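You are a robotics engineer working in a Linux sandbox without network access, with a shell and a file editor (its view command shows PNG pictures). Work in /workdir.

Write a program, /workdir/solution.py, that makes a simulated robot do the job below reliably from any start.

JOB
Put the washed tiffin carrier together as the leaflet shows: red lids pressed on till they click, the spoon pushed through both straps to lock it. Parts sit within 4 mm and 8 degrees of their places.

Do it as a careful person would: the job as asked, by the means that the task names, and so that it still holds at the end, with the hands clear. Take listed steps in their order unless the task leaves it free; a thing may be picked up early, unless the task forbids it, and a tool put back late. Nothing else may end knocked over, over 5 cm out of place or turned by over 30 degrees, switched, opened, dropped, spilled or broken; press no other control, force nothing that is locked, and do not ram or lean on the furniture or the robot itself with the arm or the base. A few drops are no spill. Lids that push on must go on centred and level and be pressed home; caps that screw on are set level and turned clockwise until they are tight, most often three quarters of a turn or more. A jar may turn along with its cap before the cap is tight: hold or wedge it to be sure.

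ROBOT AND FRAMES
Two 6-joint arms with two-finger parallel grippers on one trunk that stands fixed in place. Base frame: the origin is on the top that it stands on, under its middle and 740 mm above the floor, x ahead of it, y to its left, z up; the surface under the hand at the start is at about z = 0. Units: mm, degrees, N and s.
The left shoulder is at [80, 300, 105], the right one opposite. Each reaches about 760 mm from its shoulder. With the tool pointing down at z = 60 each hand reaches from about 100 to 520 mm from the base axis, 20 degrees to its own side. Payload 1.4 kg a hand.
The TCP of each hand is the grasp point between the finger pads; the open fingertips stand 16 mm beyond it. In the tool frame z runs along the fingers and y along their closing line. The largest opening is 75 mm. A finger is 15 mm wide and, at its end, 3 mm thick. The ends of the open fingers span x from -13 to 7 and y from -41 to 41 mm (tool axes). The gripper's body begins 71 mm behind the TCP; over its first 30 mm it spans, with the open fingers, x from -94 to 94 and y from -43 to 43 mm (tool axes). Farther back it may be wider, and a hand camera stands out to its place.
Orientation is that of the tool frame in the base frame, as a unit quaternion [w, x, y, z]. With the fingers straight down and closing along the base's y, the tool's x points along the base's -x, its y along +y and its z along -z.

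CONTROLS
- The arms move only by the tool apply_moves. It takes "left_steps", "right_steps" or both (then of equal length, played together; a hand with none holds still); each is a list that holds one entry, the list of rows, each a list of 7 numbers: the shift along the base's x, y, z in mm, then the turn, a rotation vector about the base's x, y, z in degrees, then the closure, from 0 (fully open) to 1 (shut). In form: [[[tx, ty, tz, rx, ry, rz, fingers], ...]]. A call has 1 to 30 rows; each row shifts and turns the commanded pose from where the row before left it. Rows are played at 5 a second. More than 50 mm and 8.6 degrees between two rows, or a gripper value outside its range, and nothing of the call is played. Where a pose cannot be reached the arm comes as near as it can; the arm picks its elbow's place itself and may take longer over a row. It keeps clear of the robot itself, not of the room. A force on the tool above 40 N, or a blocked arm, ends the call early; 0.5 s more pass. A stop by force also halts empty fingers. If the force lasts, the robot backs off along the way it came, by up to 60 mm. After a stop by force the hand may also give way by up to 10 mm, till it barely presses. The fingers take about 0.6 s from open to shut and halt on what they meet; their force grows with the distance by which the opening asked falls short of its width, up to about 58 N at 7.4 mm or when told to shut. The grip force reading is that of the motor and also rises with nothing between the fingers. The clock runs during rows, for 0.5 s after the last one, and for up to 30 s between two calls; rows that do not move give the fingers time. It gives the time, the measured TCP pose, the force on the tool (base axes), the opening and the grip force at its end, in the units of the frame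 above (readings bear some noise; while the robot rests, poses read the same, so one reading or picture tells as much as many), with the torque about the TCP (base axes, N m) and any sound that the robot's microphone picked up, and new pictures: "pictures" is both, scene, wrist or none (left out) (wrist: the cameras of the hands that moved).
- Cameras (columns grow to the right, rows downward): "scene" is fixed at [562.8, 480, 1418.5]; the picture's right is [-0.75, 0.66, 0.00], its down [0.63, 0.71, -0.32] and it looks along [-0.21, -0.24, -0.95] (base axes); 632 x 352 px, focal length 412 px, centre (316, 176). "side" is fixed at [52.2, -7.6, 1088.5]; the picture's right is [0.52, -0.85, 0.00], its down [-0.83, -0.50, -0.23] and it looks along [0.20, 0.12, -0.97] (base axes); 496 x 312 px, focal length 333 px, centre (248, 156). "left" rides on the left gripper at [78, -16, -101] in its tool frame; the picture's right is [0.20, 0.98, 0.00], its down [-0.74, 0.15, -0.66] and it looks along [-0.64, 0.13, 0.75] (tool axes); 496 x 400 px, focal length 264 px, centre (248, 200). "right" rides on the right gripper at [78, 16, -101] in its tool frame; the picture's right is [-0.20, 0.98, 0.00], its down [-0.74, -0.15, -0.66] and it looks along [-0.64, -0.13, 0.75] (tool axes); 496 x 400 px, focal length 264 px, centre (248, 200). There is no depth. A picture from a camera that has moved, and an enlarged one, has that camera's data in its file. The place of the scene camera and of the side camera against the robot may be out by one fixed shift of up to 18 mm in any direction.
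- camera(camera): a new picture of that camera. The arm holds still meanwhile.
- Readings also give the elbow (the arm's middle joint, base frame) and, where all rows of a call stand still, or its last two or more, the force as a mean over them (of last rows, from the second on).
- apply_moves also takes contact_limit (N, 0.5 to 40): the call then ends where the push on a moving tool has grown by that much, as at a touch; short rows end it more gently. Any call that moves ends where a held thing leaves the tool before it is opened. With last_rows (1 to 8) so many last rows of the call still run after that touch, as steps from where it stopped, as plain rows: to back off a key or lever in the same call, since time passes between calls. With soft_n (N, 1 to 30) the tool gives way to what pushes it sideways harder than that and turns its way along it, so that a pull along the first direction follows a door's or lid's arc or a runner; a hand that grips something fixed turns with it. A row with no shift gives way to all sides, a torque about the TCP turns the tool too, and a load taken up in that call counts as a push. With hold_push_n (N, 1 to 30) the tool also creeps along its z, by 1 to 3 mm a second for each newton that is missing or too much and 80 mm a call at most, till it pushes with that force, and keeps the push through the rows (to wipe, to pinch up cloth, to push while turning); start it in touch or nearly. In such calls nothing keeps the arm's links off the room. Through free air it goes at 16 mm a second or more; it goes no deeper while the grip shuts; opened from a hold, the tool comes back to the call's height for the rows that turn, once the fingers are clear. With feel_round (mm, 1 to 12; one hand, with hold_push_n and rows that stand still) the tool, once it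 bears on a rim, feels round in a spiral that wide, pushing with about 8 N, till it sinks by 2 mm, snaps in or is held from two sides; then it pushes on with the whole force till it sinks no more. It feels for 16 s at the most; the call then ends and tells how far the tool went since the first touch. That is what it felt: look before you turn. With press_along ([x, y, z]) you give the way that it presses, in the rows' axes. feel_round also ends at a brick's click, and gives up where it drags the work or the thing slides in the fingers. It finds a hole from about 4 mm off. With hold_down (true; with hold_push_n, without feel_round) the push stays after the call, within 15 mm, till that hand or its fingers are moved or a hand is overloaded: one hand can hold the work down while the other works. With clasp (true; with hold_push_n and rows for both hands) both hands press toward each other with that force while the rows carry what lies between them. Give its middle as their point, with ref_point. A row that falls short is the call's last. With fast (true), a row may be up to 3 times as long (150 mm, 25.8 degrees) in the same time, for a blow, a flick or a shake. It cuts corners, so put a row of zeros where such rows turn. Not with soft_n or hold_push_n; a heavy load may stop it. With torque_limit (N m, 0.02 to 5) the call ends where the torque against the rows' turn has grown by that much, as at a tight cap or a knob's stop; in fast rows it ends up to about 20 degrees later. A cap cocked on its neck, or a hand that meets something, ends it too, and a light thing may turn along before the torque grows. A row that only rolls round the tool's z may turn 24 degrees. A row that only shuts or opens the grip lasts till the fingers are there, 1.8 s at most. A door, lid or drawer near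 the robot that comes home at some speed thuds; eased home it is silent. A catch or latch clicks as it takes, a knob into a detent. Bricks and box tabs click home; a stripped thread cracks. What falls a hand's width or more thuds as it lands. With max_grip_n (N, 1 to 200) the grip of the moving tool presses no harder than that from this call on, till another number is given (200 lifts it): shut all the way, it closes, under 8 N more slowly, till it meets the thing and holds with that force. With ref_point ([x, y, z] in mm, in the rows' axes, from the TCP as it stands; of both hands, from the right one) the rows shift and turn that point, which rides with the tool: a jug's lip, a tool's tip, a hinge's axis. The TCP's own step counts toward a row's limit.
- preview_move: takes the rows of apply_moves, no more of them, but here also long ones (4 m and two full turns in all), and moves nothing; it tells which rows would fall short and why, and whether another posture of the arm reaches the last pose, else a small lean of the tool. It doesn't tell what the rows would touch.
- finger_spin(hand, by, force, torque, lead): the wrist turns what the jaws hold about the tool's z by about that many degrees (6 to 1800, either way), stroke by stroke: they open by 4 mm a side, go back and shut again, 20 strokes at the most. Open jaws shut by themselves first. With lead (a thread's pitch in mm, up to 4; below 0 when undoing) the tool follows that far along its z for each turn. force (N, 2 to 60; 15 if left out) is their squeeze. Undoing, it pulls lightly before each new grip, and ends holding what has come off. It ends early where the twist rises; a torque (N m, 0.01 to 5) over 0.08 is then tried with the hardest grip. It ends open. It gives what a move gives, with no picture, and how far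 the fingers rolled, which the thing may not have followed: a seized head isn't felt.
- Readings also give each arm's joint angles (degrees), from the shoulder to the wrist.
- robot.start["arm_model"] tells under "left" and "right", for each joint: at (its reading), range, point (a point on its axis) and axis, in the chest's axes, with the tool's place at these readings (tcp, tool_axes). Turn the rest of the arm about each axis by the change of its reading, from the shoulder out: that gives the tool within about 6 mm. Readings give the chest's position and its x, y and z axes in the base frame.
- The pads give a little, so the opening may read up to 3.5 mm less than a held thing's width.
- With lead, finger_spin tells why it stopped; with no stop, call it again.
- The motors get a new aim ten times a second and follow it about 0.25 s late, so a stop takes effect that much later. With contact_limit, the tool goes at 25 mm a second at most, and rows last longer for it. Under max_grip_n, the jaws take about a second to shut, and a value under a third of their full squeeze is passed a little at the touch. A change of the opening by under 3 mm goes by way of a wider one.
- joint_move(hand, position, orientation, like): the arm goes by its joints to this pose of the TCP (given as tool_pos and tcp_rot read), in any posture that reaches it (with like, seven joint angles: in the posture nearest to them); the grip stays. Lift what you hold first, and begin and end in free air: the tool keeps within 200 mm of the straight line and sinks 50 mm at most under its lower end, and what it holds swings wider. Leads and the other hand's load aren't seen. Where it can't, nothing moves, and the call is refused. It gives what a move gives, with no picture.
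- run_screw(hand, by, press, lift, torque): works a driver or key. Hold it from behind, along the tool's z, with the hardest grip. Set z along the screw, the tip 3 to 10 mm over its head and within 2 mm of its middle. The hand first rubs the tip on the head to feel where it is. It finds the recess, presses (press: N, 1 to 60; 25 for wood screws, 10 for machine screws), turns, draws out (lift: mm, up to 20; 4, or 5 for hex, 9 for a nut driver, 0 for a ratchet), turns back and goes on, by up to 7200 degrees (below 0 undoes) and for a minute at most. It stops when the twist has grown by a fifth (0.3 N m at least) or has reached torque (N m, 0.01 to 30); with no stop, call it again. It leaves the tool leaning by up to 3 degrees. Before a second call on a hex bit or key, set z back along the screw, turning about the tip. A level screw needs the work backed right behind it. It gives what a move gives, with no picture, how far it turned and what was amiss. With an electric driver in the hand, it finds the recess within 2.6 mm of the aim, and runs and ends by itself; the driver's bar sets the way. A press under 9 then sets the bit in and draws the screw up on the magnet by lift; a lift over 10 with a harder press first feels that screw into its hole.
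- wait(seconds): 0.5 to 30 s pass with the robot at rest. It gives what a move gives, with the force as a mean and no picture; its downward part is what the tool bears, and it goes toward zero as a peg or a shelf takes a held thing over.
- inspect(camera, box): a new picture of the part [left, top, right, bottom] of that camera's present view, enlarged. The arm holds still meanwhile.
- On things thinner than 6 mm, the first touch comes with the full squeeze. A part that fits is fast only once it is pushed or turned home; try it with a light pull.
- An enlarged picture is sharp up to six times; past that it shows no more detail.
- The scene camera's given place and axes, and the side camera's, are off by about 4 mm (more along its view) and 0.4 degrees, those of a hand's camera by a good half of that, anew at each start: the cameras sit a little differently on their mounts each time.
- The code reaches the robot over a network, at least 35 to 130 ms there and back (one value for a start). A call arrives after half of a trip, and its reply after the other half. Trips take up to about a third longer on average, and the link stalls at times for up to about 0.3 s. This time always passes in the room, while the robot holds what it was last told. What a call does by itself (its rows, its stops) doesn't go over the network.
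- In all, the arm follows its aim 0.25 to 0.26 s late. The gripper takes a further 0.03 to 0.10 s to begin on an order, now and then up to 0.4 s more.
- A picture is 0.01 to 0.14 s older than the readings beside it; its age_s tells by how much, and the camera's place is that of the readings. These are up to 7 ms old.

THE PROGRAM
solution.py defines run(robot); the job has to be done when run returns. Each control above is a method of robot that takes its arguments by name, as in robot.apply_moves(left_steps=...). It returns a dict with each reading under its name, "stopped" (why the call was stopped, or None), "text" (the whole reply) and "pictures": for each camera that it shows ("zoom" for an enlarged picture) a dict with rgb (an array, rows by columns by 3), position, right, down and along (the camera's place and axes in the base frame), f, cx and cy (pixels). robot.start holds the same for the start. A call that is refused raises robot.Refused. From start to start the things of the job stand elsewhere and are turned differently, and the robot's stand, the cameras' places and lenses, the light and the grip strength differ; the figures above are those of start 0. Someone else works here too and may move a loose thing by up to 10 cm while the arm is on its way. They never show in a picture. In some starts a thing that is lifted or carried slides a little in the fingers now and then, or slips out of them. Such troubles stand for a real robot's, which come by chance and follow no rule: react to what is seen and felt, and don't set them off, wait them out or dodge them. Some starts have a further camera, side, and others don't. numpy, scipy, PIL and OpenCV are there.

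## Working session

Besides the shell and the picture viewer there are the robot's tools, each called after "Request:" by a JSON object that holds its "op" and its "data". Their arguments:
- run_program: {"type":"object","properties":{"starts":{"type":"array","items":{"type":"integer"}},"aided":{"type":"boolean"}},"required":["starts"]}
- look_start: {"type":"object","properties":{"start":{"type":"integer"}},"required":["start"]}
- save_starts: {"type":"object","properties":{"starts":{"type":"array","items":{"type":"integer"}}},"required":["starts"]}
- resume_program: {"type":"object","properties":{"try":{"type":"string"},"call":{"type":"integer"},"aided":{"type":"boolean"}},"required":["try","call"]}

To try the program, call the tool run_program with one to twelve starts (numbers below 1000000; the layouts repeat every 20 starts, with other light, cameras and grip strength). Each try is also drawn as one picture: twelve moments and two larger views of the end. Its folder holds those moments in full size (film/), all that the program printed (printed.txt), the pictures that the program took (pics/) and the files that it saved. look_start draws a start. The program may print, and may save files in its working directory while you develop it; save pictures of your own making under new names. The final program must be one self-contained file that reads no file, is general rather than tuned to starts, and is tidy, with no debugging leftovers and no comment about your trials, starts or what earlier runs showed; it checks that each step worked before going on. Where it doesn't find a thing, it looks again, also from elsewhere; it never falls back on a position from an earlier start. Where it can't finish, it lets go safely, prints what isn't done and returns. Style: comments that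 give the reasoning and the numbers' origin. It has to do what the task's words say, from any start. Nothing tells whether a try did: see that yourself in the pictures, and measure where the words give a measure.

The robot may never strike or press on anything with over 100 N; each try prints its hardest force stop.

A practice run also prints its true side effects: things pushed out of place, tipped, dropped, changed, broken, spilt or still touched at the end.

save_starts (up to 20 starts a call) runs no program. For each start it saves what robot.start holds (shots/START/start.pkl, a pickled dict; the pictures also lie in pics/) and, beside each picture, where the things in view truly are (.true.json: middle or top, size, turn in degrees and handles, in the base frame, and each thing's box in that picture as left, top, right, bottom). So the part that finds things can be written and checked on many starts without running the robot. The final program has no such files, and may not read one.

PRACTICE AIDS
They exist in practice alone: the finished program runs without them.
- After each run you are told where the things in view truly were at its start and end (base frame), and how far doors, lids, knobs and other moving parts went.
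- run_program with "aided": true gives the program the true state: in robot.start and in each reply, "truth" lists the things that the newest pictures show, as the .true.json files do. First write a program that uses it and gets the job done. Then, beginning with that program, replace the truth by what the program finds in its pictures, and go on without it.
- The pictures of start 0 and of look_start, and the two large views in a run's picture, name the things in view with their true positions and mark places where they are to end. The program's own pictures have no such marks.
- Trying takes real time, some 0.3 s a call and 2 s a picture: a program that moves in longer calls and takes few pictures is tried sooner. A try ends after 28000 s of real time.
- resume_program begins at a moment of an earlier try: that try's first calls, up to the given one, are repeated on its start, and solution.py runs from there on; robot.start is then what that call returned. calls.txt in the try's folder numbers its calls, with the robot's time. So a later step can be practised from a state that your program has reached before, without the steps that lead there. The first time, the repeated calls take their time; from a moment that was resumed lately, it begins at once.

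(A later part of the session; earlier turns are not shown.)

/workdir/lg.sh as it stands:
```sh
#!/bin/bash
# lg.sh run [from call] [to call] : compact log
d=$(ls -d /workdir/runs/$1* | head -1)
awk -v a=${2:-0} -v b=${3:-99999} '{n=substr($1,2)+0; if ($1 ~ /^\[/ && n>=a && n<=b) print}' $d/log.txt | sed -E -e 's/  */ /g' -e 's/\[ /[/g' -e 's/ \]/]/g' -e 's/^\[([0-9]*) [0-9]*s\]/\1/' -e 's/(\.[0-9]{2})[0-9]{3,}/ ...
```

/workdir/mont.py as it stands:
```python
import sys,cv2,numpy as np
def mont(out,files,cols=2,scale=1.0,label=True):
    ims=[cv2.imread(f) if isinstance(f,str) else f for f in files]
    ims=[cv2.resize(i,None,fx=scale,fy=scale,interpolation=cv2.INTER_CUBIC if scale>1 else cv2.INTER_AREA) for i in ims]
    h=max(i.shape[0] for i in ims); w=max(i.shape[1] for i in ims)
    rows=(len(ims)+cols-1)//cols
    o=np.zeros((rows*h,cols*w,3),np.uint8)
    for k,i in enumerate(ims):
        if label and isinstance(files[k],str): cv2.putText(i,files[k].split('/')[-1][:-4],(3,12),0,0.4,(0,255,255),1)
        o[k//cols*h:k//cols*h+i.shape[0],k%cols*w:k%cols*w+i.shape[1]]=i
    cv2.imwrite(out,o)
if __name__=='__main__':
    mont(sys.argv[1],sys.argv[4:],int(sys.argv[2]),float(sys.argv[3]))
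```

```bash
cd /workdir && W=130 ./lg.sh 036_start103 1478 1612 | cut -c1-130
```

```text
1478 watch 37 1.08
1481 see 1481 spoon: OK 0.90/11/94 0.90/0/93 [0.9 0.1 -2.7 0.3 -1.2 0.1] sd [0.6 0.2 1.1]
1482 see 1482 handle: OK 0.85/1/344 0.85/1/346 [0.2 -0.3 -0.5 0.6 0.3 -0.] sd [2.7 2.4 2.5]
1482 see 1482 knobbed lid: OK 0.75/4/209 [0.5 -0.1 -0.1 -0.2 0.5 0.1] sd [1.2 0.5 0.3]
1482 see 1482 frame: OK 0.73/1/152 [-0.2 0.6 -0.1 0.1 0. -0.2] sd [0.4 1. 0.3]
1482 see 1482 spoon: NO 0.85/31/178 [-1.5 -0.1 6.1 -0.6 2.3 0.4] sd [1. 1.5 1.2]
1483 glide l z=170.4 miss [-1.5 0.1 -0.1] 0.3 F [-1. -0. -1.] 
1484 glide l z=170.4 miss [-1.1 0.5 1.] 0.3 F [7. 0. 4.] 
1486 see 1486 spoon: OK 0.91/2/94 [0.3 0. -1.1 -0.1 -0.4 -0.] sd [0.5 0.2 0.9]
1487 see 1487 handle: OK 0.83/1/342 0.83/1/342 [-0.1 -0.2 -0.3 0.3 0.1 -0.] sd [1.4 1.3 1.3]
1487 see 1487 knobbed lid: OK 0.76/1/210 [-0. 0. -0.1 -0. 0.3 0.] sd [0.9 0.4 0.3]
1487 see 1487 frame: OK 0.75/1/152 [-0.2 0.2 -0. 0. 0.1 -0.1] sd [0.4 0.9 0.2]
1487 see 1487 spoon: NO 0.80/50/245 [-1.7 -0.1 6.9 -0.5 2.7 0.4] sd [0.9 1.4 1.1]
1488 glide l z=170.4 miss [-1.3 0. 1.7] 0.5 F [-2. -0. -4.] 
1489 glide l z=170.4 miss [-1.4 -0.4 -0.4] 0.6 F [-6. 0. -3.] 
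1490 glide l z=170.4 miss [-1.2 -0.3 0.5] 0.5 F [6. 0. 2.] 
1491 glide l z=170.4 miss [-1. 0.4 0.8] 0.3 F [-3. 1. -3.] 
1492 glide l z=170.4 miss [-1.2 0.2 0.9] 0.5 F [6. 1. 3.] 
1493 glide l z=170.4 miss [-0.3 0.3 0.7] 0.2 F [-3. 1. -3.] 
1494 glide l z=170.4 miss [-2.2 -0.2 0.3] 0.3 F [6. 0. 2.] 
1495 glide l z=170.4 miss [-4.3 -1. 3.] 0.9 F [8. 2. 4.] 
1497 see 1497 spoon: OK 0.90/1/94 [0.3 0. -0.7 0. -0.2 0.] sd [0.4 0.2 0.8]
1498 see 1498 handle: OK 0.83/1/343 0.82/1/345 [0. -0. -0. 0.2 0.1 0.2] sd [1.1 1.1 0.9]
1498 see 1498 knobbed lid: OK 0.76/1/212 [-0.1 0.1 -0.1 -0.1 0.2 0.1] sd [0.8 0.3 0.3]
1498 see 1498 frame: OK 0.76/1/153 [-0.1 -0. 0. 0. -0. -0.2] sd [0.4 0.9 0.2]
1498 see 1498 spoon: NO 0.82/61/191 [-1.8 0.2 7.6 -0.7 2.7 0.4] sd [1. 1.5 1.1]
1498 enter 156.2 0 True [159.07 1.4 6.31 0.27] [159.07 -1.39 0.11 -6.2 -1.15 -0.34]
1499 glide l z=170.4 miss [-1.3 -0.5 0.1] 0.4 F [-4. -0. -1.] 
1501 see 1501 spoon: OK 0.91/1/93 [0.2 -0. -0.5 -0. -0.2 0.] sd [0.4 0.1 0.8]
1502 see 1502 handle: OK 0.83/1/341 0.83/0/343 [-0.2 0. 0.1 0.1 0. -0.] sd [0.2 0.6 0.2]
1502 see 1502 knobbed lid: OK 0.77/1/210 [0. 0.1 0.1 0. 0.1 -0.] sd [0.5 0.2 0.2]
1502 see 1502 frame: OK 0.77/0/151 [0.1 0. 0. 0. 0. -0.1] sd [0.3 0.6 0.2]
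1502 see 1502 spoon: NO 0.82/76/254 [-1.9 -0. 8.5 -0.3 2.8 0.4] sd [1. 1.5 1.1]
1503 glide l z=170.4 miss [-1.2 -0.3 0.2] 0.4 F [-0. 1. -1.] 
1504 glide l z=170.4 miss [-1. -0.3 0.9] 0.4 F [5. 0. 2.] 
1505 glide l z=170.4 miss [-1.1 -0.2 0.4] 0.4 F [-2. 0. -3.] 
1506 glide l z=170.4 miss [-0.7 0.1 0.8] 0.4 F [8. 0. 3.] 
1507 glide l z=170.4 miss [-0.8 -0.1 0.6] 0.4 F [6. 1. 0.] 
1508 glide l z=170.4 miss [-0.6 -0. 0.6] 0.4 F [4. 0. -0.] 
1509 glide l z=170.4 miss [-2.5 -0.1 1.6] 1.1 F [7. 3. 3.] 
1510 glide l z=170.4 miss [-3.9 -1.2 3.2] 1.2 F [3. 2. -1.] 
1512 see 1512 spoon: OK 0.93/1/94 [0.2 0.1 -0.3 0.1 -0. 0.] sd [0.4 0.1 0.7]
1513 see 1513 handle: OK 0.83/0/351 0.83/0/343 [-0.1 -0. 0. 0.1 0. -0.] sd [0.4 0.6 0.1]
1513 see 1513 knobbed lid: OK 0.76/1/211 [0. 0.2 -0. 0. 0. 0.] sd [0.6 0.2 0.2]
1513 see 1513 frame: OK 0.76/0/154 [-0. -0. 0. 0. -0. -0.2] sd [0.3 0.6 0.1]
1513 see 1513 spoon: NO 0.77/97/242 [-2. 0.1 9.1 -0.3 3.2 0.4] sd [1. 1.4 1.]
1513 enter 156.2 1 True [158.53 0.8 6.4 0.04] [158.53 -0.4 0.69 -6.23 -1.45 -0.12]
1514 glide l z=170.4 miss [-0.9 -1.1 1.2] 1.0 F [-5. 0. -5.] 
1516 see 1516 spoon: OK 0.92/0/94 [0.2 0.1 -0.3 0.1 -0. 0.] sd [0.4 0.1 0.7]
1517 see 1517 handle: OK 0.84/1/342 0.85/0/342 [0.4 -0.1 0.5 0.1 0. 0.1] sd [1. 1. 0.9]
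1517 see 1517 knobbed lid: OK 0.77/0/212 [0.3 -0.1 -0.1 -0. -0. 0.] sd [0.8 0.3 0.2]
1517 see 1517 frame: OK 0.75/0/155 [-0. 0.2 0. 0. -0. -0.1] sd [0.3 0.8 0.2]
1517 see 1517 spoon: NO 0.74/89/251 [-1.8 0.2 8.9 -0.2 2.9 0.4] sd [1. 1.5 1.]
1518 glide l z=169.5 miss [-0.3 -0.2 0.4] 0.5 F [8. 1. 4.] 
1519 glide l z=169.5 miss [-2.1 -1. 1.4] 0.9 F [8. 2. 4.] 
1520 glide l z=169.5 miss [-3.9 -1.4 3.1] 1.0 F [2. 2. -2.] 
1522 see 1522 spoon: OK 0.91/1/94 [0.1 0.1 -0.1 0. 0. 0.] sd [0.3 0.1 0.7]
1523 see 1523 handle: OK 0.84/0/344 0.85/0/345 [0.1 0.1 -0.2 0.2 -0. -0.1] sd [1.1 1. 0.9]
1523 see 1523 knobbed lid: OK 0.76/0/213 [0.3 -0.1 -0. -0. -0. 0.] sd [0.8 0.3 0.2]
1523 see 1523 frame: OK 0.76/0/153 [-0.1 0.2 -0. 0. 0. -0.1] sd [0.3 0.8 0.2]
1523 see 1523 spoon: NO 0.71/108/241 [-1.9 0.2 9.4 -0.2 3.3 0.3] sd [1. 1.6 1.]
1523 slid [1.06 -0.38 -2.9 0.47 2.09 0.02]
1524 glide l z=170.4 miss [1.9 1.4 -1.3] 0.3 F [-6. -1. -4.] 
1525 glide l z=170.4 miss [2.8 1.4 -2.8] 0.6 F [-7. -0. -5.] 
1525 TROUBLE the spoon has slid too far in the hand
1527 glide r z=251.3 miss [-2.1 -1.7 -2.1] 0.4 F [-4. -4. -4.] 
1528 glide r z=271.3 miss [-1.3 -1.4 -0.1] 0.4 F [-4. -3. -5.] 
1528 PLACE left spoon
1530 see 1530 spoon: OK 0.90/1/95 [0.1 0.1 -0.3 0.1 -0.1 0.] sd [0.3 0.1 0.6]
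1531 way 1 -7 -1.44
1535 see 1535 knobbed lid: OK 0.79/1/228 0.79/1/228 [0. -1.4 -0.1 -0. 0.3 0.2] sd [2. 2.7 2.6]
1535 see 1535 handle: OK 0.82/1/332 0.82/1/330 [-0.1 -0.5 -0.3 0. -0.1 0.1] sd [0.5 1.3 0.4]
1535 see 1535 frame: OK 0.74/0/404 [-0.2 -0.1 -0. 0. 0. 0.2] sd [0.5 1.2 0.3]
1536 way 1 -7 -1.01
1537 watch 38 1.10
1540 see 1540 spoon: OK 0.89/2/94 [-0. -0.1 -0.6 0. -0.3 0.] sd [0.3 0.1 0.6]
1541 see 1541 handle: OK 0.82/1/348 0.83/1/347 [0.8 -0.1 -0.8 0.4 0.1 -0.2] sd [2.7 2.3 2.5]
1541 see 1541 knobbed lid: OK 0.78/0/213 [0.1 0. 0. 0. 0. 0.] sd [1.1 0.3 0.2]
1541 see 1541 frame: OK 0.71/1/154 [0. 0.7 -0.1 0.1 0. -0.2] sd [0.3 0.9 0.2]
1541 see 1541 spoon: NO 0.79/86/225 [-1.7 0.1 8.7 -0.1 2.6 0.3] sd [1. 1.6 1.]
1542 glide l z=170.4 miss [-1. -1. 1.2] 0.3 F [6. 1. 4.] 
1544 see 1544 spoon: OK 0.89/1/94 [-0. -0.1 -0.4 -0. -0.2 0.] sd [0.3 0.1 0.6]
1545 see 1545 handle: OK 0.82/0/342 0.82/0/340 [-0.3 -0.1 -0. 0.1 0. -0.] sd [1.3 1.2 1.3]
1545 see 1545 knobbed lid: OK 0.76/1/213 [0.1 -0.1 -0. 0.1 0.2 -0.] sd [0.9 0.3 0.2]
1545 see 1545 frame: OK 0.72/0/153 [-0.1 0.2 -0. 0. 0. -0.] sd [0.3 0.9 0.2]
1545 see 1545 spoon: NO 0.62/78/244 [-1.7 0.6 8.4 -0.1 2.4 0.3] sd [1. 1.5 1.]
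1546 glide l z=170.4 miss [-1.5 -0.1 1.2] 0.3 F [1. 0. -0.] 
1547 glide l z=170.4 miss [-1.5 -0. 0.8] 0.4 F [-2. -0. -2.] 
1548 glide l z=170.4 miss [-1.5 -0. 0.7] 0.4 F [-1. 0. -2.] 
1549 glide l z=170.4 miss [-1.2 0.3 1.5] 0.3 F [8. 1. 3.] 
1550 glide l z=170.4 miss [-1.4 -0. -0.1] 0.4 F [-4. -0. -4.] 
1551 glide l z=170.4 miss [-1.4 -0.3 0.7] 0.6 F [7. 0. 3.] 
1552 glide l z=170.4 miss [-2.8 -0.6 1.5] 0.7 F [8. 2. 4.] 
1553 glide l z=170.4 miss [-4.8 -1. 3.5] 1.8 F [9. 2. 3.] 
1555 see 1555 spoon: OK 0.89/0/94 [0. 0. -0.3 0.1 -0.2 0.] sd [0.3 0.1 0.6]
1556 see 1556 handle: OK 0.84/1/345 0.83/0/345 [0. -0. 0.2 0. -0. 0.] sd [0.4 0.7 0.2]
1556 see 1556 knobbed lid: OK 0.75/0/212 [0. -0.1 0.1 0. -0. -0.] sd [0.6 0.2 0.2]
1556 see 1556 frame: OK 0.74/1/154 [-0.1 0. 0.1 0. 0. -0.1] sd [0.3 0.6 0.1]
1556 see 1556 spoon: NO 0.11/1/174 [0.1 0.1 -0.7 -0.1 -0.2 0.] sd [1. 1.5 1.]
1556 enter 156.2 0 True [159.45 2.33 6.63 0.37] [159.45 -1.86 1.4 -6.28 -2.13 -0.49]
1557 glide l z=170.4 miss [-1.7 -1. 1.6] 0.8 F [-6. 0. -5.] 
1559 see 1559 spoon: OK 0.88/0/94 [-0. -0. -0.3 0. -0.1 0.] sd [0.3 0.1 0.6]
1560 see 1560 handle: OK 0.86/3/340 [-0. -0. 0.3 0. -0. -0.] sd [0.1 0.5 0.1]
1560 see 1560 knobbed lid: OK 0.77/1/212 [-0.1 -0. 0.2 0. 0. -0.] sd [0.4 0.2 0.1]
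1560 see 1560 frame: OK 0.74/1/157 [-0. 0.1 0.1 0. -0. -0.] sd [0.2 0.5 0.1]
1560 see 1560 spoon: NO 0.10/2/179 [0. 0.4 -1.3 0. -0.4 0.1] sd [1. 1.5 1.]
1561 glide l z=170.4 miss [-1.2 -1.1 1.3] 0.6 F [-0. -0. -0.] 
1562 glide l z=170.4 miss [-0.9 -0.4 1.6] 0.5 F [5. 0. 2.] 
1563 glide l z=170.4 miss [-1.4 -0.8 0.9] 0.6 F [-4. 1. -3.] 
1564 glide l z=170.4 miss [2.3 1.5 -2.8] 0.8 F [-8. 0. -4.] 
1565 glide l z=170.4 miss [3.1 0.7 -3.3] 1.0 F [-2. 0. 1.] 
1566 glide l z=170.4 miss [3.7 0.3 -2.4] 1.7 F [5. 0. 4.] 
1567 glide l z=170.4 miss [2.3 1.1 -2.2] 0.8 F [7. 1. 4.] 
1568 glide l z=170.4 miss [0.9 0.9 -0.8] 0.5 F [8. 1. 3.] 
1569 glide l z=170.4 miss [0.7 -0.2 -0.5] 0.5 F [4. 1. 1.] 
1570 glide l z=170.4 miss [1.8 -0.1 -0.2] 0.3 F [7. 2. 3.] 
1571 glide l z=170.4 miss [0.5 -0.6 -0.1] 0.4 F [6. 0. 3.] 
1573 see 1573 spoon: OK 0.89/0/93 [-0. -0. -0.2 -0. -0.1 0.] sd [0.3 0.1 0.6]
1574 see 1574 handle: OK 0.86/2/334 [-0.1 -0.1 0.2 0. 0. 0.] sd [0.4 0.6 0.1]
1574 see 1574 knobbed lid: OK 0.79/0/213 [-0. -0. 0.1 0. -0. -0.] sd [0.5 0.2 0.1]
1574 see 1574 frame: OK 0.76/1/153 [-0.1 -0. 0.1 -0. 0. -0.1] sd [0.2 0.5 0.1]
1574 see 1574 spoon: NO 0.12/4/182 [0.2 0.1 -1.4 0. -0.7 0.] sd [1. 1.4 1.]
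1574 enter 156.2 1 False [147.62 1.84 5.96 0.05] [147.62 0.97 1.56 -5.96 0.15 -0.05]
1575 glide l z=170.4 miss [-0.3 1. -0.3] 0.3 F [6. 1. 3.] 
1577 see 1577 spoon: OK 0.88/0/94 [0. 0. -0.1 0. -0.1 0.] sd [0.3 0.1 0.6]
1578 see 1578 knobbed lid: OK 0.74/0/212 0.75/1/212 [0.2 -0. 0.1 -0.1 0.1 -0.] sd [0.9 1. 0.9]
1578 see 1578 handle: OK 0.85/0/330 [0.1 0.2 0.1 0.1 -0. 0.] sd [0.2 0.7 0.3]
1578 see 1578 frame: OK 0.77/0/154 [-0.1 0.1 0.1 0. -0. 0.] sd [0.3 0.8 0.2]
1578 see 1578 spoon: NO 0.14/1/190 [-0.1 0.1 -0.3 0. -0.4 0.] sd [1. 1.4 1.]
1579 glide l z=170.4 miss [-0.1 0.2 -0.3] 0.2 F [6. 0. 4.] 
1581 see 1581 spoon: OK 0.92/1/97 [0.1 0.1 -0. 0. -0. 0.] sd [0.3 0.1 0.6]
1582 see 1582 knobbed lid: OK 0.73/0/215 0.73/0/215 [0.1 -0. -0.1 0. 0. -0.] sd [0.5 0.2 0.2]
1582 see 1582 handle: OK 0.84/0/323 0.84/0/325 [0. 0.1 -0. 0. -0. -0.] sd [0.1 0.5 0.1]
1582 see 1582 frame: OK 0.71/1/154 [-0.1 0.1 0.2 0. 0. 0.1] sd [0.2 0.6 0.1]
1582 see 1582 spoon: NO 0.16/1/196 [0.4 -0.7 -0.3 -0.1 -0.3 -0.2] sd [1. 1.3 0.9]
1583 glide l z=170.4 miss [1.5 -1.1 -0.5] 0.5 F [1. 1. 1.] 
1585 see 1585 spoon: OK 0.92/2/98 [0.1 0.1 0.3 0. 0.2 0.] sd [0.3 0.1 0.6]
1586 see 1586 knobbed lid: OK 0.76/0/215 0.78/0/215 [0.1 0. -0. 0. -0. -0.] sd [0.4 0.1 0.1]
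1586 see 1586 handle: OK 0.85/0/324 0.86/0/323 [0.1 0. -0. 0. 0. -0.1] sd [0.1 0.4 0.1]
1586 see 1586 frame: OK 0.77/0/152 [0. 0.1 0.1 0. 0. -0.] sd [0.2 0.5 0.1]
1586 see 1586 spoon: NO 0.17/3/202 [0.4 -0.3 -1.5 -0.2 -0.4 -0.1] sd [1. 1.3 0.9]
1587 glide l z=170.4 miss [-0.1 -0.4 -1.1] 0.2 F [6. 2. 4.] 
1589 see 1589 spoon: OK 0.92/4/99 [0.1 0.2 0.6 0. 0.4 0.] sd [0.3 0.1 0.6]
1590 see 1590 handle: OK 0.83/1/338 0.83/1/337 [0. 0. -0.1 0. 0. -0.1] sd [0.1 0.3 0.1]
1590 see 1590 knobbed lid: OK 0.80/0/215 [0.1 0. -0.1 0. -0. 0.] sd [0.3 0.1 0.1]
1590 see 1590 frame: OK 0.74/1/153 [0.1 0. 0.1 -0. 0. -0.] sd [0.2 0.4 0.1]
1590 see 1590 spoon: NO 0.18/6/204 [1. -0.6 -2. -0.2 -0.7 -0.1] sd [1.3 1.2 0.9]
1591 glide l z=170.4 miss [-0.3 0.3 -0.9] 0.4 F [6. 0. 5.] 
1593 see 1593 spoon: OK 0.88/10/101 [0.1 0.3 1.2 -0. 0.7 -0.1] sd [0.3 0.1 0.6]
1594 see 1594 handle: OK 0.81/4/335 0.81/1/339 [-0.2 0. -0.3 0. 0. -0.] sd [0.1 0.3 0.1]
1594 see 1594 knobbed lid: OK 0.79/3/214 [0.1 0.2 -0.2 0. 0. 0.] sd [0.3 0.1 0.1]
1594 see 1594 frame: OK 0.72/3/153 [0.2 0.1 0.1 0. 0.1 -0.] sd [0.1 0.4 0.1]
1594 see 1594 spoon: NO 0.19/9/206 [1.6 -0.6 -2.1 -0.2 -0.9 -0.1] sd [1.4 1.1 0.9]
1595 glide l z=170.4 miss [-3. -0.6 2.] 1.4 F [6. 2. 6.] 
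1597 see 1597 spoon: OK 0.74/18/95 [-0.1 0.6 0.8 -0. 0.3 0.] sd [0.3 0.1 0.6]
1598 see 1598 knobbed lid: OK 0.73/3/213 0.72/0/215 [0.1 0.2 -0.1 0. 0. 0.] sd [0.3 0.1 0.1]
1598 see 1598 handle: OK 0.59/3/332 0.82/2/331 [2.5 -0.2 0.3 -0. -0. -0.6] sd [0.1 0.3 0.1]
1598 see 1598 frame: OK 0.63/24/152 [0.7 -1.8 0.1 0. 0.1 -0.8] sd [0.2 0.9 0.1]
1598 see 1598 spoon: NO 0.16/6/99 [2.5 -1.3 -1.4 -0.1 -0.3 -0.3] sd [1.5 1.1 0.9]
1599 glide l z=170.5 miss [-11.8 -2.8 5.6] 3.0 F [8. 3. 4.] 
1601 see 1601 spoon: OK 0.59/4/85 [0.1 0.2 0.2 -0. -0.1 0.] sd [0.3 0.1 0.6]
1601 see 1601 handle: NO 0.21/10/49 [1.1 3.2 -0.1 -0.2 0.3 0.7] sd [1.3 1.2 0.8]
1602 see 1602 handle: NO 0.42/6/340 0.62/6/360 [8.2 -2.3 0.2 -0.1 0.1 4.7] sd [0.2 0.5 0.1]
1602 see 1602 knobbed lid: OK 0.37/1/213 0.76/3/219 [1.9 -6. 0. -0. -0.1 -1.4] sd [0.6 0.2 0.1]
1602 see 1602 frame: OK 0.74/1/152 [-0. 0.2 -0.1 0. -0. 2.] sd [0.2 0.7 0.1]
1602 see 1602 spoon: NO 0.27/2/81 [-2. 0.6 -0.1 -0.1 0.2 0.1] sd [1.6 1.1 0.9]
1603 glide l z=170.5 miss [2.8 -0.4 0.2] 1.0 F [-5. 1. -4.] 
1604 glide l z=170.5 miss [1.7 0.5 -1.3] 0.6 F [-5. 0. -4.] 
1605 glide l z=170.5 miss [0.7 -0.1 -0.8] 0.2 F [-5. -0. -4.] 
1606 glide l z=170.5 miss [-0.9 -0. 0.] 0.5 F [-4. -1. -4.] 
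1607 glide l z=170.5 miss [0.4 0.8 -0.7] 0.5 F [-6. -0. -4.] 
1608 glide l z=170.5 miss [1.3 1.4 -0.4] 0.4 F [-5. 0. -3.] 
1609 glide l z=170.5 miss [0.4 0. -1.] 0.2 F [-7. -1. -4.] 
1610 glide l z=170.5 miss [0.2 -0.9 -1.5] 0.2 F [-8. -1. -5.] 
1610 TROUBLE the spoon sticks on its way in
1611 glide l z=195.8 miss [-0.8 -0.8 -0.1] 0.5 F [-7. -0. -5.] 
```

```bash
cd /workdir && for r in runs/03[0236]_start*; do n=$(basename $r); echo "$n L$(( ${n#*start} % 20 )) $(grep -h 'move frame' $r/log.txt | cut -d']' -f2- | cut -c1-50 | tr -s ' ' | tr '\n' ' ') | div: $(./lg.sh $n | awk '/PLACE/{h=substr($3,1,1)} /enter 26/{c++; s=s h} /enter 14/{s=s toupper(h)} END{print s}') | spoon: $(./lg.sh $n | awk '/PLACE/{h=substr($3,1,1)} /enter 156/{s=s h} /enter 22.9/{s=s toupper(h)} END{print s}') $(./lg.sh $n | grep -A3 'PLACE.*spoon' | grep way | tail -1| cut -d' ' -f3-)"; done | sort -t L -k2 -n
```

```text
030_start60 L0  | div: llllllllllllllllllllllllllllL | spoon: rR 3 0 12.0
033_start80 L0  | div: llLL | spoon: rR 3 0 11.67
030_start61 L1  | div: llllllL | spoon: rR 3 0 11.64
033_start81 L1  | div: llllL | spoon: rR 3 0 10.72
030_start62 L2  | div:  | spoon:  
033_start82 L2  | div: lllLL | spoon: rR 3 0 11.77
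030_start63 L3  move frame left 2.7569067194793773 [250. 160. 0  | div: llrR | spoon: lL 1 -7 9.30
033_start83 L3  | div:  | spoon:  
036_start103 L3  move frame left 1.5196115698618753 [230. 160. 0  | div: lrrrrrrrrrrrrrrrrrrrrRR | spoon: llllllllllllllLLLL 1 -7 8.61
030_start64 L4  | div: rrrR | spoon:  
033_start84 L4  | div: rrrrrrrrrrrrrR | spoon: lL 1 -7 7.55
030_start65 L5  move frame left 0.4969917028523907 [290. 140. 0  | div: llllL | spoon: rR 0 0 10.48
033_start85 L5  move frame left 0.49699170285233385 [290. 140.   | div: rrrrrrrrrrrrrrrrr | spoon:  
036_start105 L5  move frame left 0.25745418722054814 [290. 140.   move frame right 0.2574541872206334 [290. 140.   | div: llL | spoon: rR 0 0 12.0
030_start66 L6  | div: lllll | spoon:  
033_start86 L6  | div: llL | spoon:  
036_start106 L6  | div: lllL | spoon: rR 3 0 11.06
030_start67 L7  move frame left 0.0 [350. 0. 0.] 29.999999999  | div: rllL | spoon: rR 3 0 12.0
033_start87 L7  move frame left 0.0 [330. 0. 0.] 29.999999999  | div: rlL | spoon: rR 3 0 12.0
036_start107 L7  | div: rrR | spoon: rrRR 5 7 4.60
030_start68 L8  | div: llllLL | spoon: rR 3 0 11.21
033_start88 L8  | div: llllL | spoon: rR 3 0 11.20
030_start69 L9  | div: rrrrR | spoon: rrR 5 7 9.03
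033_start89 L9  | div: rrrrrlrR | spoon: rR 5 7 8.87
032_start70 L10  | div: llLL | spoon: rrR 3 0 12.0
036_start90 L10  | div: llllllllL | spoon: rR 3 0 11.71
032_start71 L11  | div: llllL | spoon: rR 3 0 11.78
036_start91 L11  | div: llLLLL | spoon: rR 3 0 11.70
032_start72 L12  move frame left 0.2574541872206476 [290. 140. 0  | div: llllllLL | spoon: rRrrR 3 0 12.0
036_start92 L12  move frame left 0.25745418722054814 [270. 140.   | div: rllL | spoon: rR 3 0 10.75
032_start73 L13  | div: llL | spoon: rR 3 0 12.0
032_start74 L14  | div: lllllL | spoon: rR 3 0 11.39
036_start94 L14  | div: llLL | spoon: rR 3 0 11.69
032_start75 L15  | div: llllllllLLLLL | spoon: rR 3 0 11.05
032_start76 L16  | div: rrrR | spoon: llllllL 1 -7 9.20
032_start77 L17  | div: rrR | spoon: rRR 5 7 10.6
036_start97 L17  | div: rrrRRRRRR | spoon: lL 1 -7 2.80
032_start78 L18  | div: llLLLL | spoon: rR 3 0 11.87
032_start79 L19  | div: rrrR | spoon: llL 1 -7 10.6
036_start99 L19  | div: rrR | spoon: rrR 5 7 -1.27
```

```bash
cd /workdir && export OMP_NUM_THREADS=1 && cat vs.py | head -30; S=1.2 C=2 python3 vs.py 036_start103 1471 1481 1482 1498 && echo ok
```

```text
# vs.py run n1 n2 ... : draw the logged fits (green matched, red unmatched; blue = guess when no fit) -> tmp/a.png
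import sys,glob,pickle,cv2,numpy as np,os
from mont import mont
d=glob.glob(f'/workdir/runs/{sys.argv[1]}*')[0]; f=open(d+'/sees.pkl','rb'); R=[]
while True:
    try: R.append(pickle.load(f))
    except EOFError: break
files=[p for p in sorted(glob.glob(d+'/pics/*.png'),key=lambda p:int(os.path.basename(p).split('_')[0])) if not os.path.basename(p).startswith('000')]
s=float(os.environ.get('S',1.5)); ims=[]
for n in map(int,sys.argv[2:]):
    rs=[r for r in R if r['n']==n]
    if not rs: continue
    im=cv2.resize(cv2.imread(files[rs[0]['pic']-1]),None,fx=s,fy=s,interpolation=cv2.INTER_CUBIC)
    for r in rs if not os.environ.get('RAW') else ():
        if r['pixels'] is not None:
            for p,m in zip(r['pixels'],r['matched']): cv2.circle(im,tuple((((p+.5)*s-.5)*16).round().astype(int).tolist()),9,(0,255,0) if m>.5 else (0,0,255),-1,cv2.LINE_AA,4)
        if not r['ok']:
            for p in r['guessed']: cv2.circle(im,tuple((((p+.5)*s-.5)*16).round().astype(int).tolist()),9,(255,128,0),-1,cv2.LINE_AA,4)
    cv2.putText(im,str(n),(3,14),0,.5,(0,255,255)); ims.append(im)
if os.path.exists('/workdir/tmp/a.png'): os.remove('/workdir/tmp/a.png')
mont('/workdir/tmp/a.png',ims,min(int(os.environ.get('C',2)),len(ims)))
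ok
```

View /workdir/tmp/a.png

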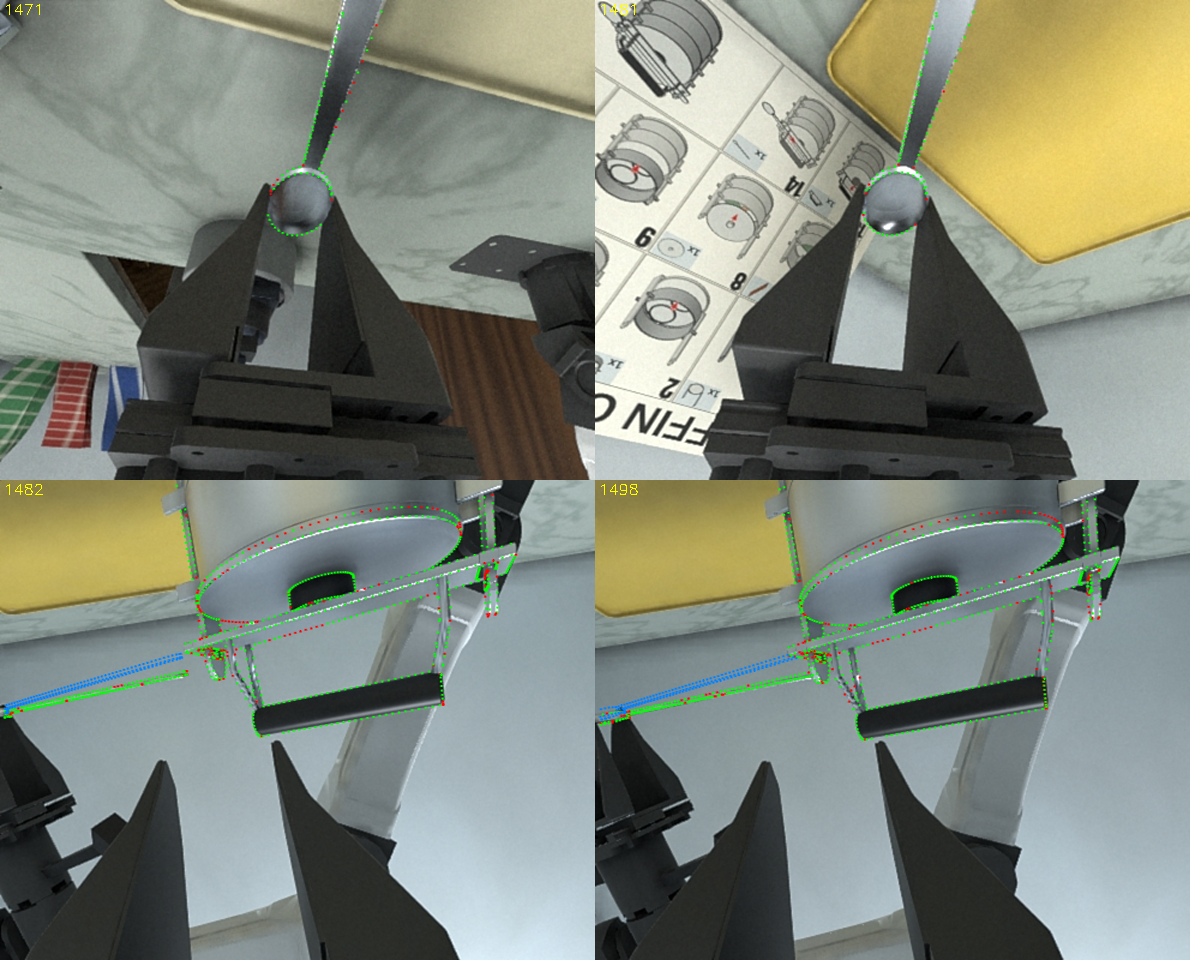

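```bash
cd /workdir && export OMP_NUM_THREADS=1 PYTHONPATH=/workdir:$PYTHONPATH; for r in runs/03[0236]_start*; do n=$(basename $r); t=$(./lg.sh $n | grep "fetch spoon" | tail -1 | grep -o "tilt [0-9]*"); echo "$n $t: $(./lg.sh $n | awk '/PUT spoon/{p=1} p&&/watch/{w++; c=0} p&&w==1&&/see [0-9]* spoon/{c++; if (c<=4) printf "%s %s z%s p%s | ", $5, $6, $(NF-7), $(NF-5)}')"; done | grep "|" | cut -c1-200; sed -n '/def fit_pose/,$p' src/c_vision.py; grep -n "def learn" -A28 src/d_tracking.py
```

```text
030_start60 tilt 34: OK 0.86/1/201 z-0.4 p-0.2 | OK 0.88/5/103 z-0.9 p-0. | OK 0.83/0/201 z0.1 p0. | OK 0.80/5/107 z-0.6 p-0.2 | 
030_start61 tilt 34: OK 0.85/4/172 z-0.4 p-0.1 | OK 0.87/6/103 z-1.1 p-0.1 | OK 0.78/1/171 z0.1 p0.1 | OK 0.80/5/107 z-0.6 p0. | 
030_start63 tilt 17: OK 0.93/3/101 z-1.2 p-0.5 | OK 0.89/15/227 z4.1 p1.3 | OK 0.91/3/100 z-0.7 p-0.3 | OK 0.87/2/188 z0.4 p0.3 | 
030_start65 tilt 17: OK 0.84/3/163 z-0.8 p0. | OK 0.94/12/107 z-0.9 p-0.4 | OK 0.83/1/161 z-0.2 p0. | OK 0.94/6/116 z-0.7 p-0.1 | 
030_start67 tilt 34: OK 0.81/1/193 z-0.3 p-0.2 | OK 0.84/15/99 z-0.6 p-0.2 | OK 0.83/1/194 z0.2 p0.1 | OK 0.84/6/105 z-0.4 p-0.2 | 
030_start68 tilt 34: OK 0.83/4/157 z-0.3 p0. | OK 0.91/20/102 z-1.9 p-0.4 | OK 0.89/0/160 z0. p0. | OK 0.90/5/105 z-0.6 p-0.1 | 
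030_start69 tilt 9: OK 0.88/6/172 z-1.5 p-0.6 | OK 0.67/24/100 z0.4 p-1.1 | OK 0.88/3/198 z-0.7 p-0.3 | OK 0.73/10/112 z0.9 p-0.4 | 
032_start70 tilt 34: OK 0.85/2/202 z-0.4 p-0.1 | OK 0.89/16/85 z-1.3 p-0.1 | OK 0.81/1/203 z0.1 p0.1 | OK 0.91/4/105 z-0.5 p-0.1 | 
032_start71 tilt 34: OK 0.75/3/147 z-0.6 p-0.2 | OK 0.86/14/85 z-1.3 p-0.6 | OK 0.59/1/151 z0.1 p0.2 | OK 0.86/3/105 z-0.6 p0. | 
032_start72 tilt 34: OK 0.86/5/186 z-0.4 p-0.2 | OK 0.85/5/147 z-0.6 p-0.1 | OK 0.79/1/183 z-0. p0. | OK 0.84/3/183 z-0.3 p-0.1 | 
032_start73 tilt 26: OK 0.83/6/177 z-0.6 p-0.4 | OK 0.84/22/90 z-2. p-0.3 | OK 0.82/1/177 z0.1 p0. | OK 0.88/5/105 z-0.4 p-0.4 | 
032_start74 tilt 42: OK 0.67/0/155 z-0.2 p-0.1 | OK 0.89/5/86 z0.6 p-0.2 | OK 0.62/0/153 z-0.1 p-0.1 | OK 0.86/3/111 z-0.9 p0.1 | 
032_start75 tilt 34: OK 0.82/2/203 z-0.7 p-0.3 | OK 0.89/13/101 z-1.7 p-0.1 | OK 0.91/1/201 z0.2 p0.1 | OK 0.83/8/108 z-1.1 p-0. | 
032_start76 tilt 17: OK 0.83/3/177 z-0.8 p0.1 | OK 0.91/4/88 z1.2 p-0. | OK 0.77/1/178 z-0.3 p0. | OK 0.90/1/101 z0.2 p-0.1 | 
032_start77 tilt 17: OK 0.82/21/123 z-1.6 p-0.6 | OK 0.86/15/107 z-0.3 p-1.1 | OK 0.75/4/123 z-0.2 p0. | OK 0.90/2/130 z-0.3 p-0.3 | 
032_start78 tilt 26: OK 0.72/5/157 z-0.3 p0.2 | OK 0.84/16/103 z-1.5 p-0.6 | OK 0.70/1/157 z-0.2 p-0.1 | OK 0.84/5/107 z-0.5 p-0.2 | 
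032_start79 tilt 17: OK 0.81/6/137 z-1.1 p-0.9 | OK 0.75/11/148 z-1. p-0.8 | OK 0.81/0/140 z-0. p-0. | OK 0.71/2/178 z-0.4 p-0.2 | 
033_start80 tilt 34: OK 0.78/3/150 z-0.7 p-0.3 | OK 0.87/6/103 z-0.3 p-0.2 | OK 0.69/1/149 z-0.2 p-0. | OK 0.82/4/108 z0.2 p-0.3 | 
033_start81 tilt 34: OK 0.81/5/198 z-0.6 p-0. | OK 0.90/2/97 z-0.1 p-0.2 | OK 0.78/2/197 z-0.1 p0. | OK 0.84/3/109 z-0.2 p-0.1 | 
033_start82 tilt 34: OK 0.84/3/198 z-0.5 p-0.1 | OK 0.93/3/85 z-0.3 p-0.1 | OK 0.82/5/198 z-0. p-0. | OK 0.84/1/107 z0.2 p0. | 
033_start84 tilt 9: OK 0.86/1/177 z-0.2 p0.1 | OK 0.74/9/100 z-0.2 p-0.6 | OK 0.84/3/194 z-0.2 p-0. | OK 0.78/3/113 z0.1 p-0.3 | 
033_start87 tilt 42: OK 0.73/7/164 z-1.2 p-0.6 | OK 0.82/9/88 z-0.6 p-0.5 | OK 0.73/2/172 z-0.2 p0. | OK 0.85/11/105 z-1.3 p-0.1 | 
033_start88 tilt 34: OK 0.87/3/151 z-0.5 p-0.1 | OK 0.95/9/100 z-0.6 p-0.3 | OK 0.80/1/150 z0. p0.1 | OK 0.88/4/106 z-0.2 p-0.1 | 
033_start89 tilt 17: OK 0.90/5/163 z-0.2 p0.2 | OK 0.79/2/144 z-0.2 p-0.3 | OK 0.87/1/165 z-0.4 p-0.2 | OK 0.79/2/170 z0.3 p-0.1 | 
036_start103 tilt 17: OK 0.90/11/94 z-2.7 p-1.2 | NO 0.85/31/178 z6.1 p2.3 | OK 0.91/2/94 z-1.1 p-0.4 | NO 0.80/50/245 z6.9 p2.7 | 
036_start105 tilt 26: OK 0.84/5/173 z-0.8 p-0.3 | OK 0.91/9/147 z-0.7 p-0.3 | OK 0.82/3/171 z-0.3 p-0.1 | OK 0.85/5/178 z-0. p-0.3 | 
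036_start106 tilt 34: OK 0.84/1/198 z-0.5 p-0.3 | OK 0.88/3/84 z0.3 p-0.1 | OK 0.71/4/198 z-0.3 p-0.2 | OK 0.85/4/105 z0.3 p-0.2 | 
036_start107 tilt 17: OK 0.81/12/200 z-2.2 p-0.7 | NO 0.68/36/117 z-1.3 p-1.1 | OK 0.78/2/200 z-0.7 p-0.1 | NO 0.76/54/115 z-1.3 p-1.2 | 
036_start90 tilt 34: OK 0.74/2/186 z-0.5 p-0. | OK 0.93/11/85 z-1.1 p-0. | OK 0.74/0/184 z-0.1 p-0.1 | OK 0.96/7/105 z0.3 p-0. | 
036_start91 tilt 26: OK 0.86/4/194 z-1. p-0.2 | OK 0.84/23/88 z-1.6 p-0.4 | OK 0.79/2/192 z-0.3 p-0.1 | OK 0.84/3/105 z-0.1 p-0.2 | 
036_start92 tilt 26: OK 0.81/15/177 z-0.9 p-0.2 | OK 0.91/17/150 z-0.7 p-0.6 | OK 0.77/1/180 z-0.2 p-0. | OK 0.84/8/182 z-0. p-0.3 | 
036_start94 tilt 26: OK 0.88/4/181 z-0.8 p-0.2 | OK 0.87/7/83 z-1. p-0.1 | OK 0.85/0/182 z-0.1 p-0. | OK 0.83/10/103 z-0.6 p-0.4 | 
036_start97 tilt 17: OK 0.85/2/200 z-0.5 p-0.4 | OK 0.88/5/144 z0.7 p-0.4 | OK 0.82/1/200 z-0.3 p-0. | OK 0.81/2/175 z0.2 p-0.1 | 
036_start99 tilt 26: OK 0.79/9/151 z-1.6 p-0.7 | OK 0.75/6/155 z-0. p-0.4 | OK 0.86/3/150 z-0.4 p-0.1 | OK 0.75/4/179 z0.1 p-0.2 | 
def fit_pose(picture, shape, guess, covariance, blockers=(), size=3000):
    """The best fit of a shape near a guess of its pose in the camera's axes, or None."""
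    starts = search_pose(picture, shape, guess, covariance, blockers, size)
    fits = [refine_pose(picture, shape, start, guess, covariance, blockers) for start in starts]
    return max((fit for fit in fits if fit), key=lambda fit: fit.score, default=None)
131:    def learn(self, node, base, found, information, doubt):
132-        """Take in a fit of a node's relative pose that was made with `doubt` as its prior."""
133-        local, sway = self.relative(node, base)
134-        cross = self.covariance @ sway.T
135-        change = cross @ np.linalg.solve(doubt, step_between(local, found))
136-        self.covariance -= cross @ np.linalg.solve(np.eye(6) + information @ doubt, information) @ cross.T
137-        self.covariance = (self.covariance + self.covariance.T) / 2
138-        for other in self.nodes:
139-            other.correct(change[other.slot])
140-
141-    def assume(self, node, base, local, information):
142-        """Take in that a node stands at this relative pose."""
143-        doubt = self.doubt(node, base) + 1e-6 * np.eye(6)
144-        present = self.relative(node, base)[0]
145-        step = doubt @ np.linalg.solve(np.eye(6) + information @ doubt, information @ step_between(present, local))
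146-        self.learn(node, base, nudged(present, step), information, doubt)
147-
148-    def transform(self, node, rows):
149-        """Replace a node's errors by this blend of all errors."""
150-        self.covariance[node.slot] = rows @ self.covariance
151-        self.covariance[:, node.slot] = self.covariance @ rows.T
152-
153-    def hand_over(self, node, parent):
154-        """From now on the node moves with this parent."""
155-        node.local, sway = self.relative(node, parent)
156-        node.parent = parent
157-        self.transform(node, sway)
158-
159-    def reset(self, node, parent, local, *sigmas):
```

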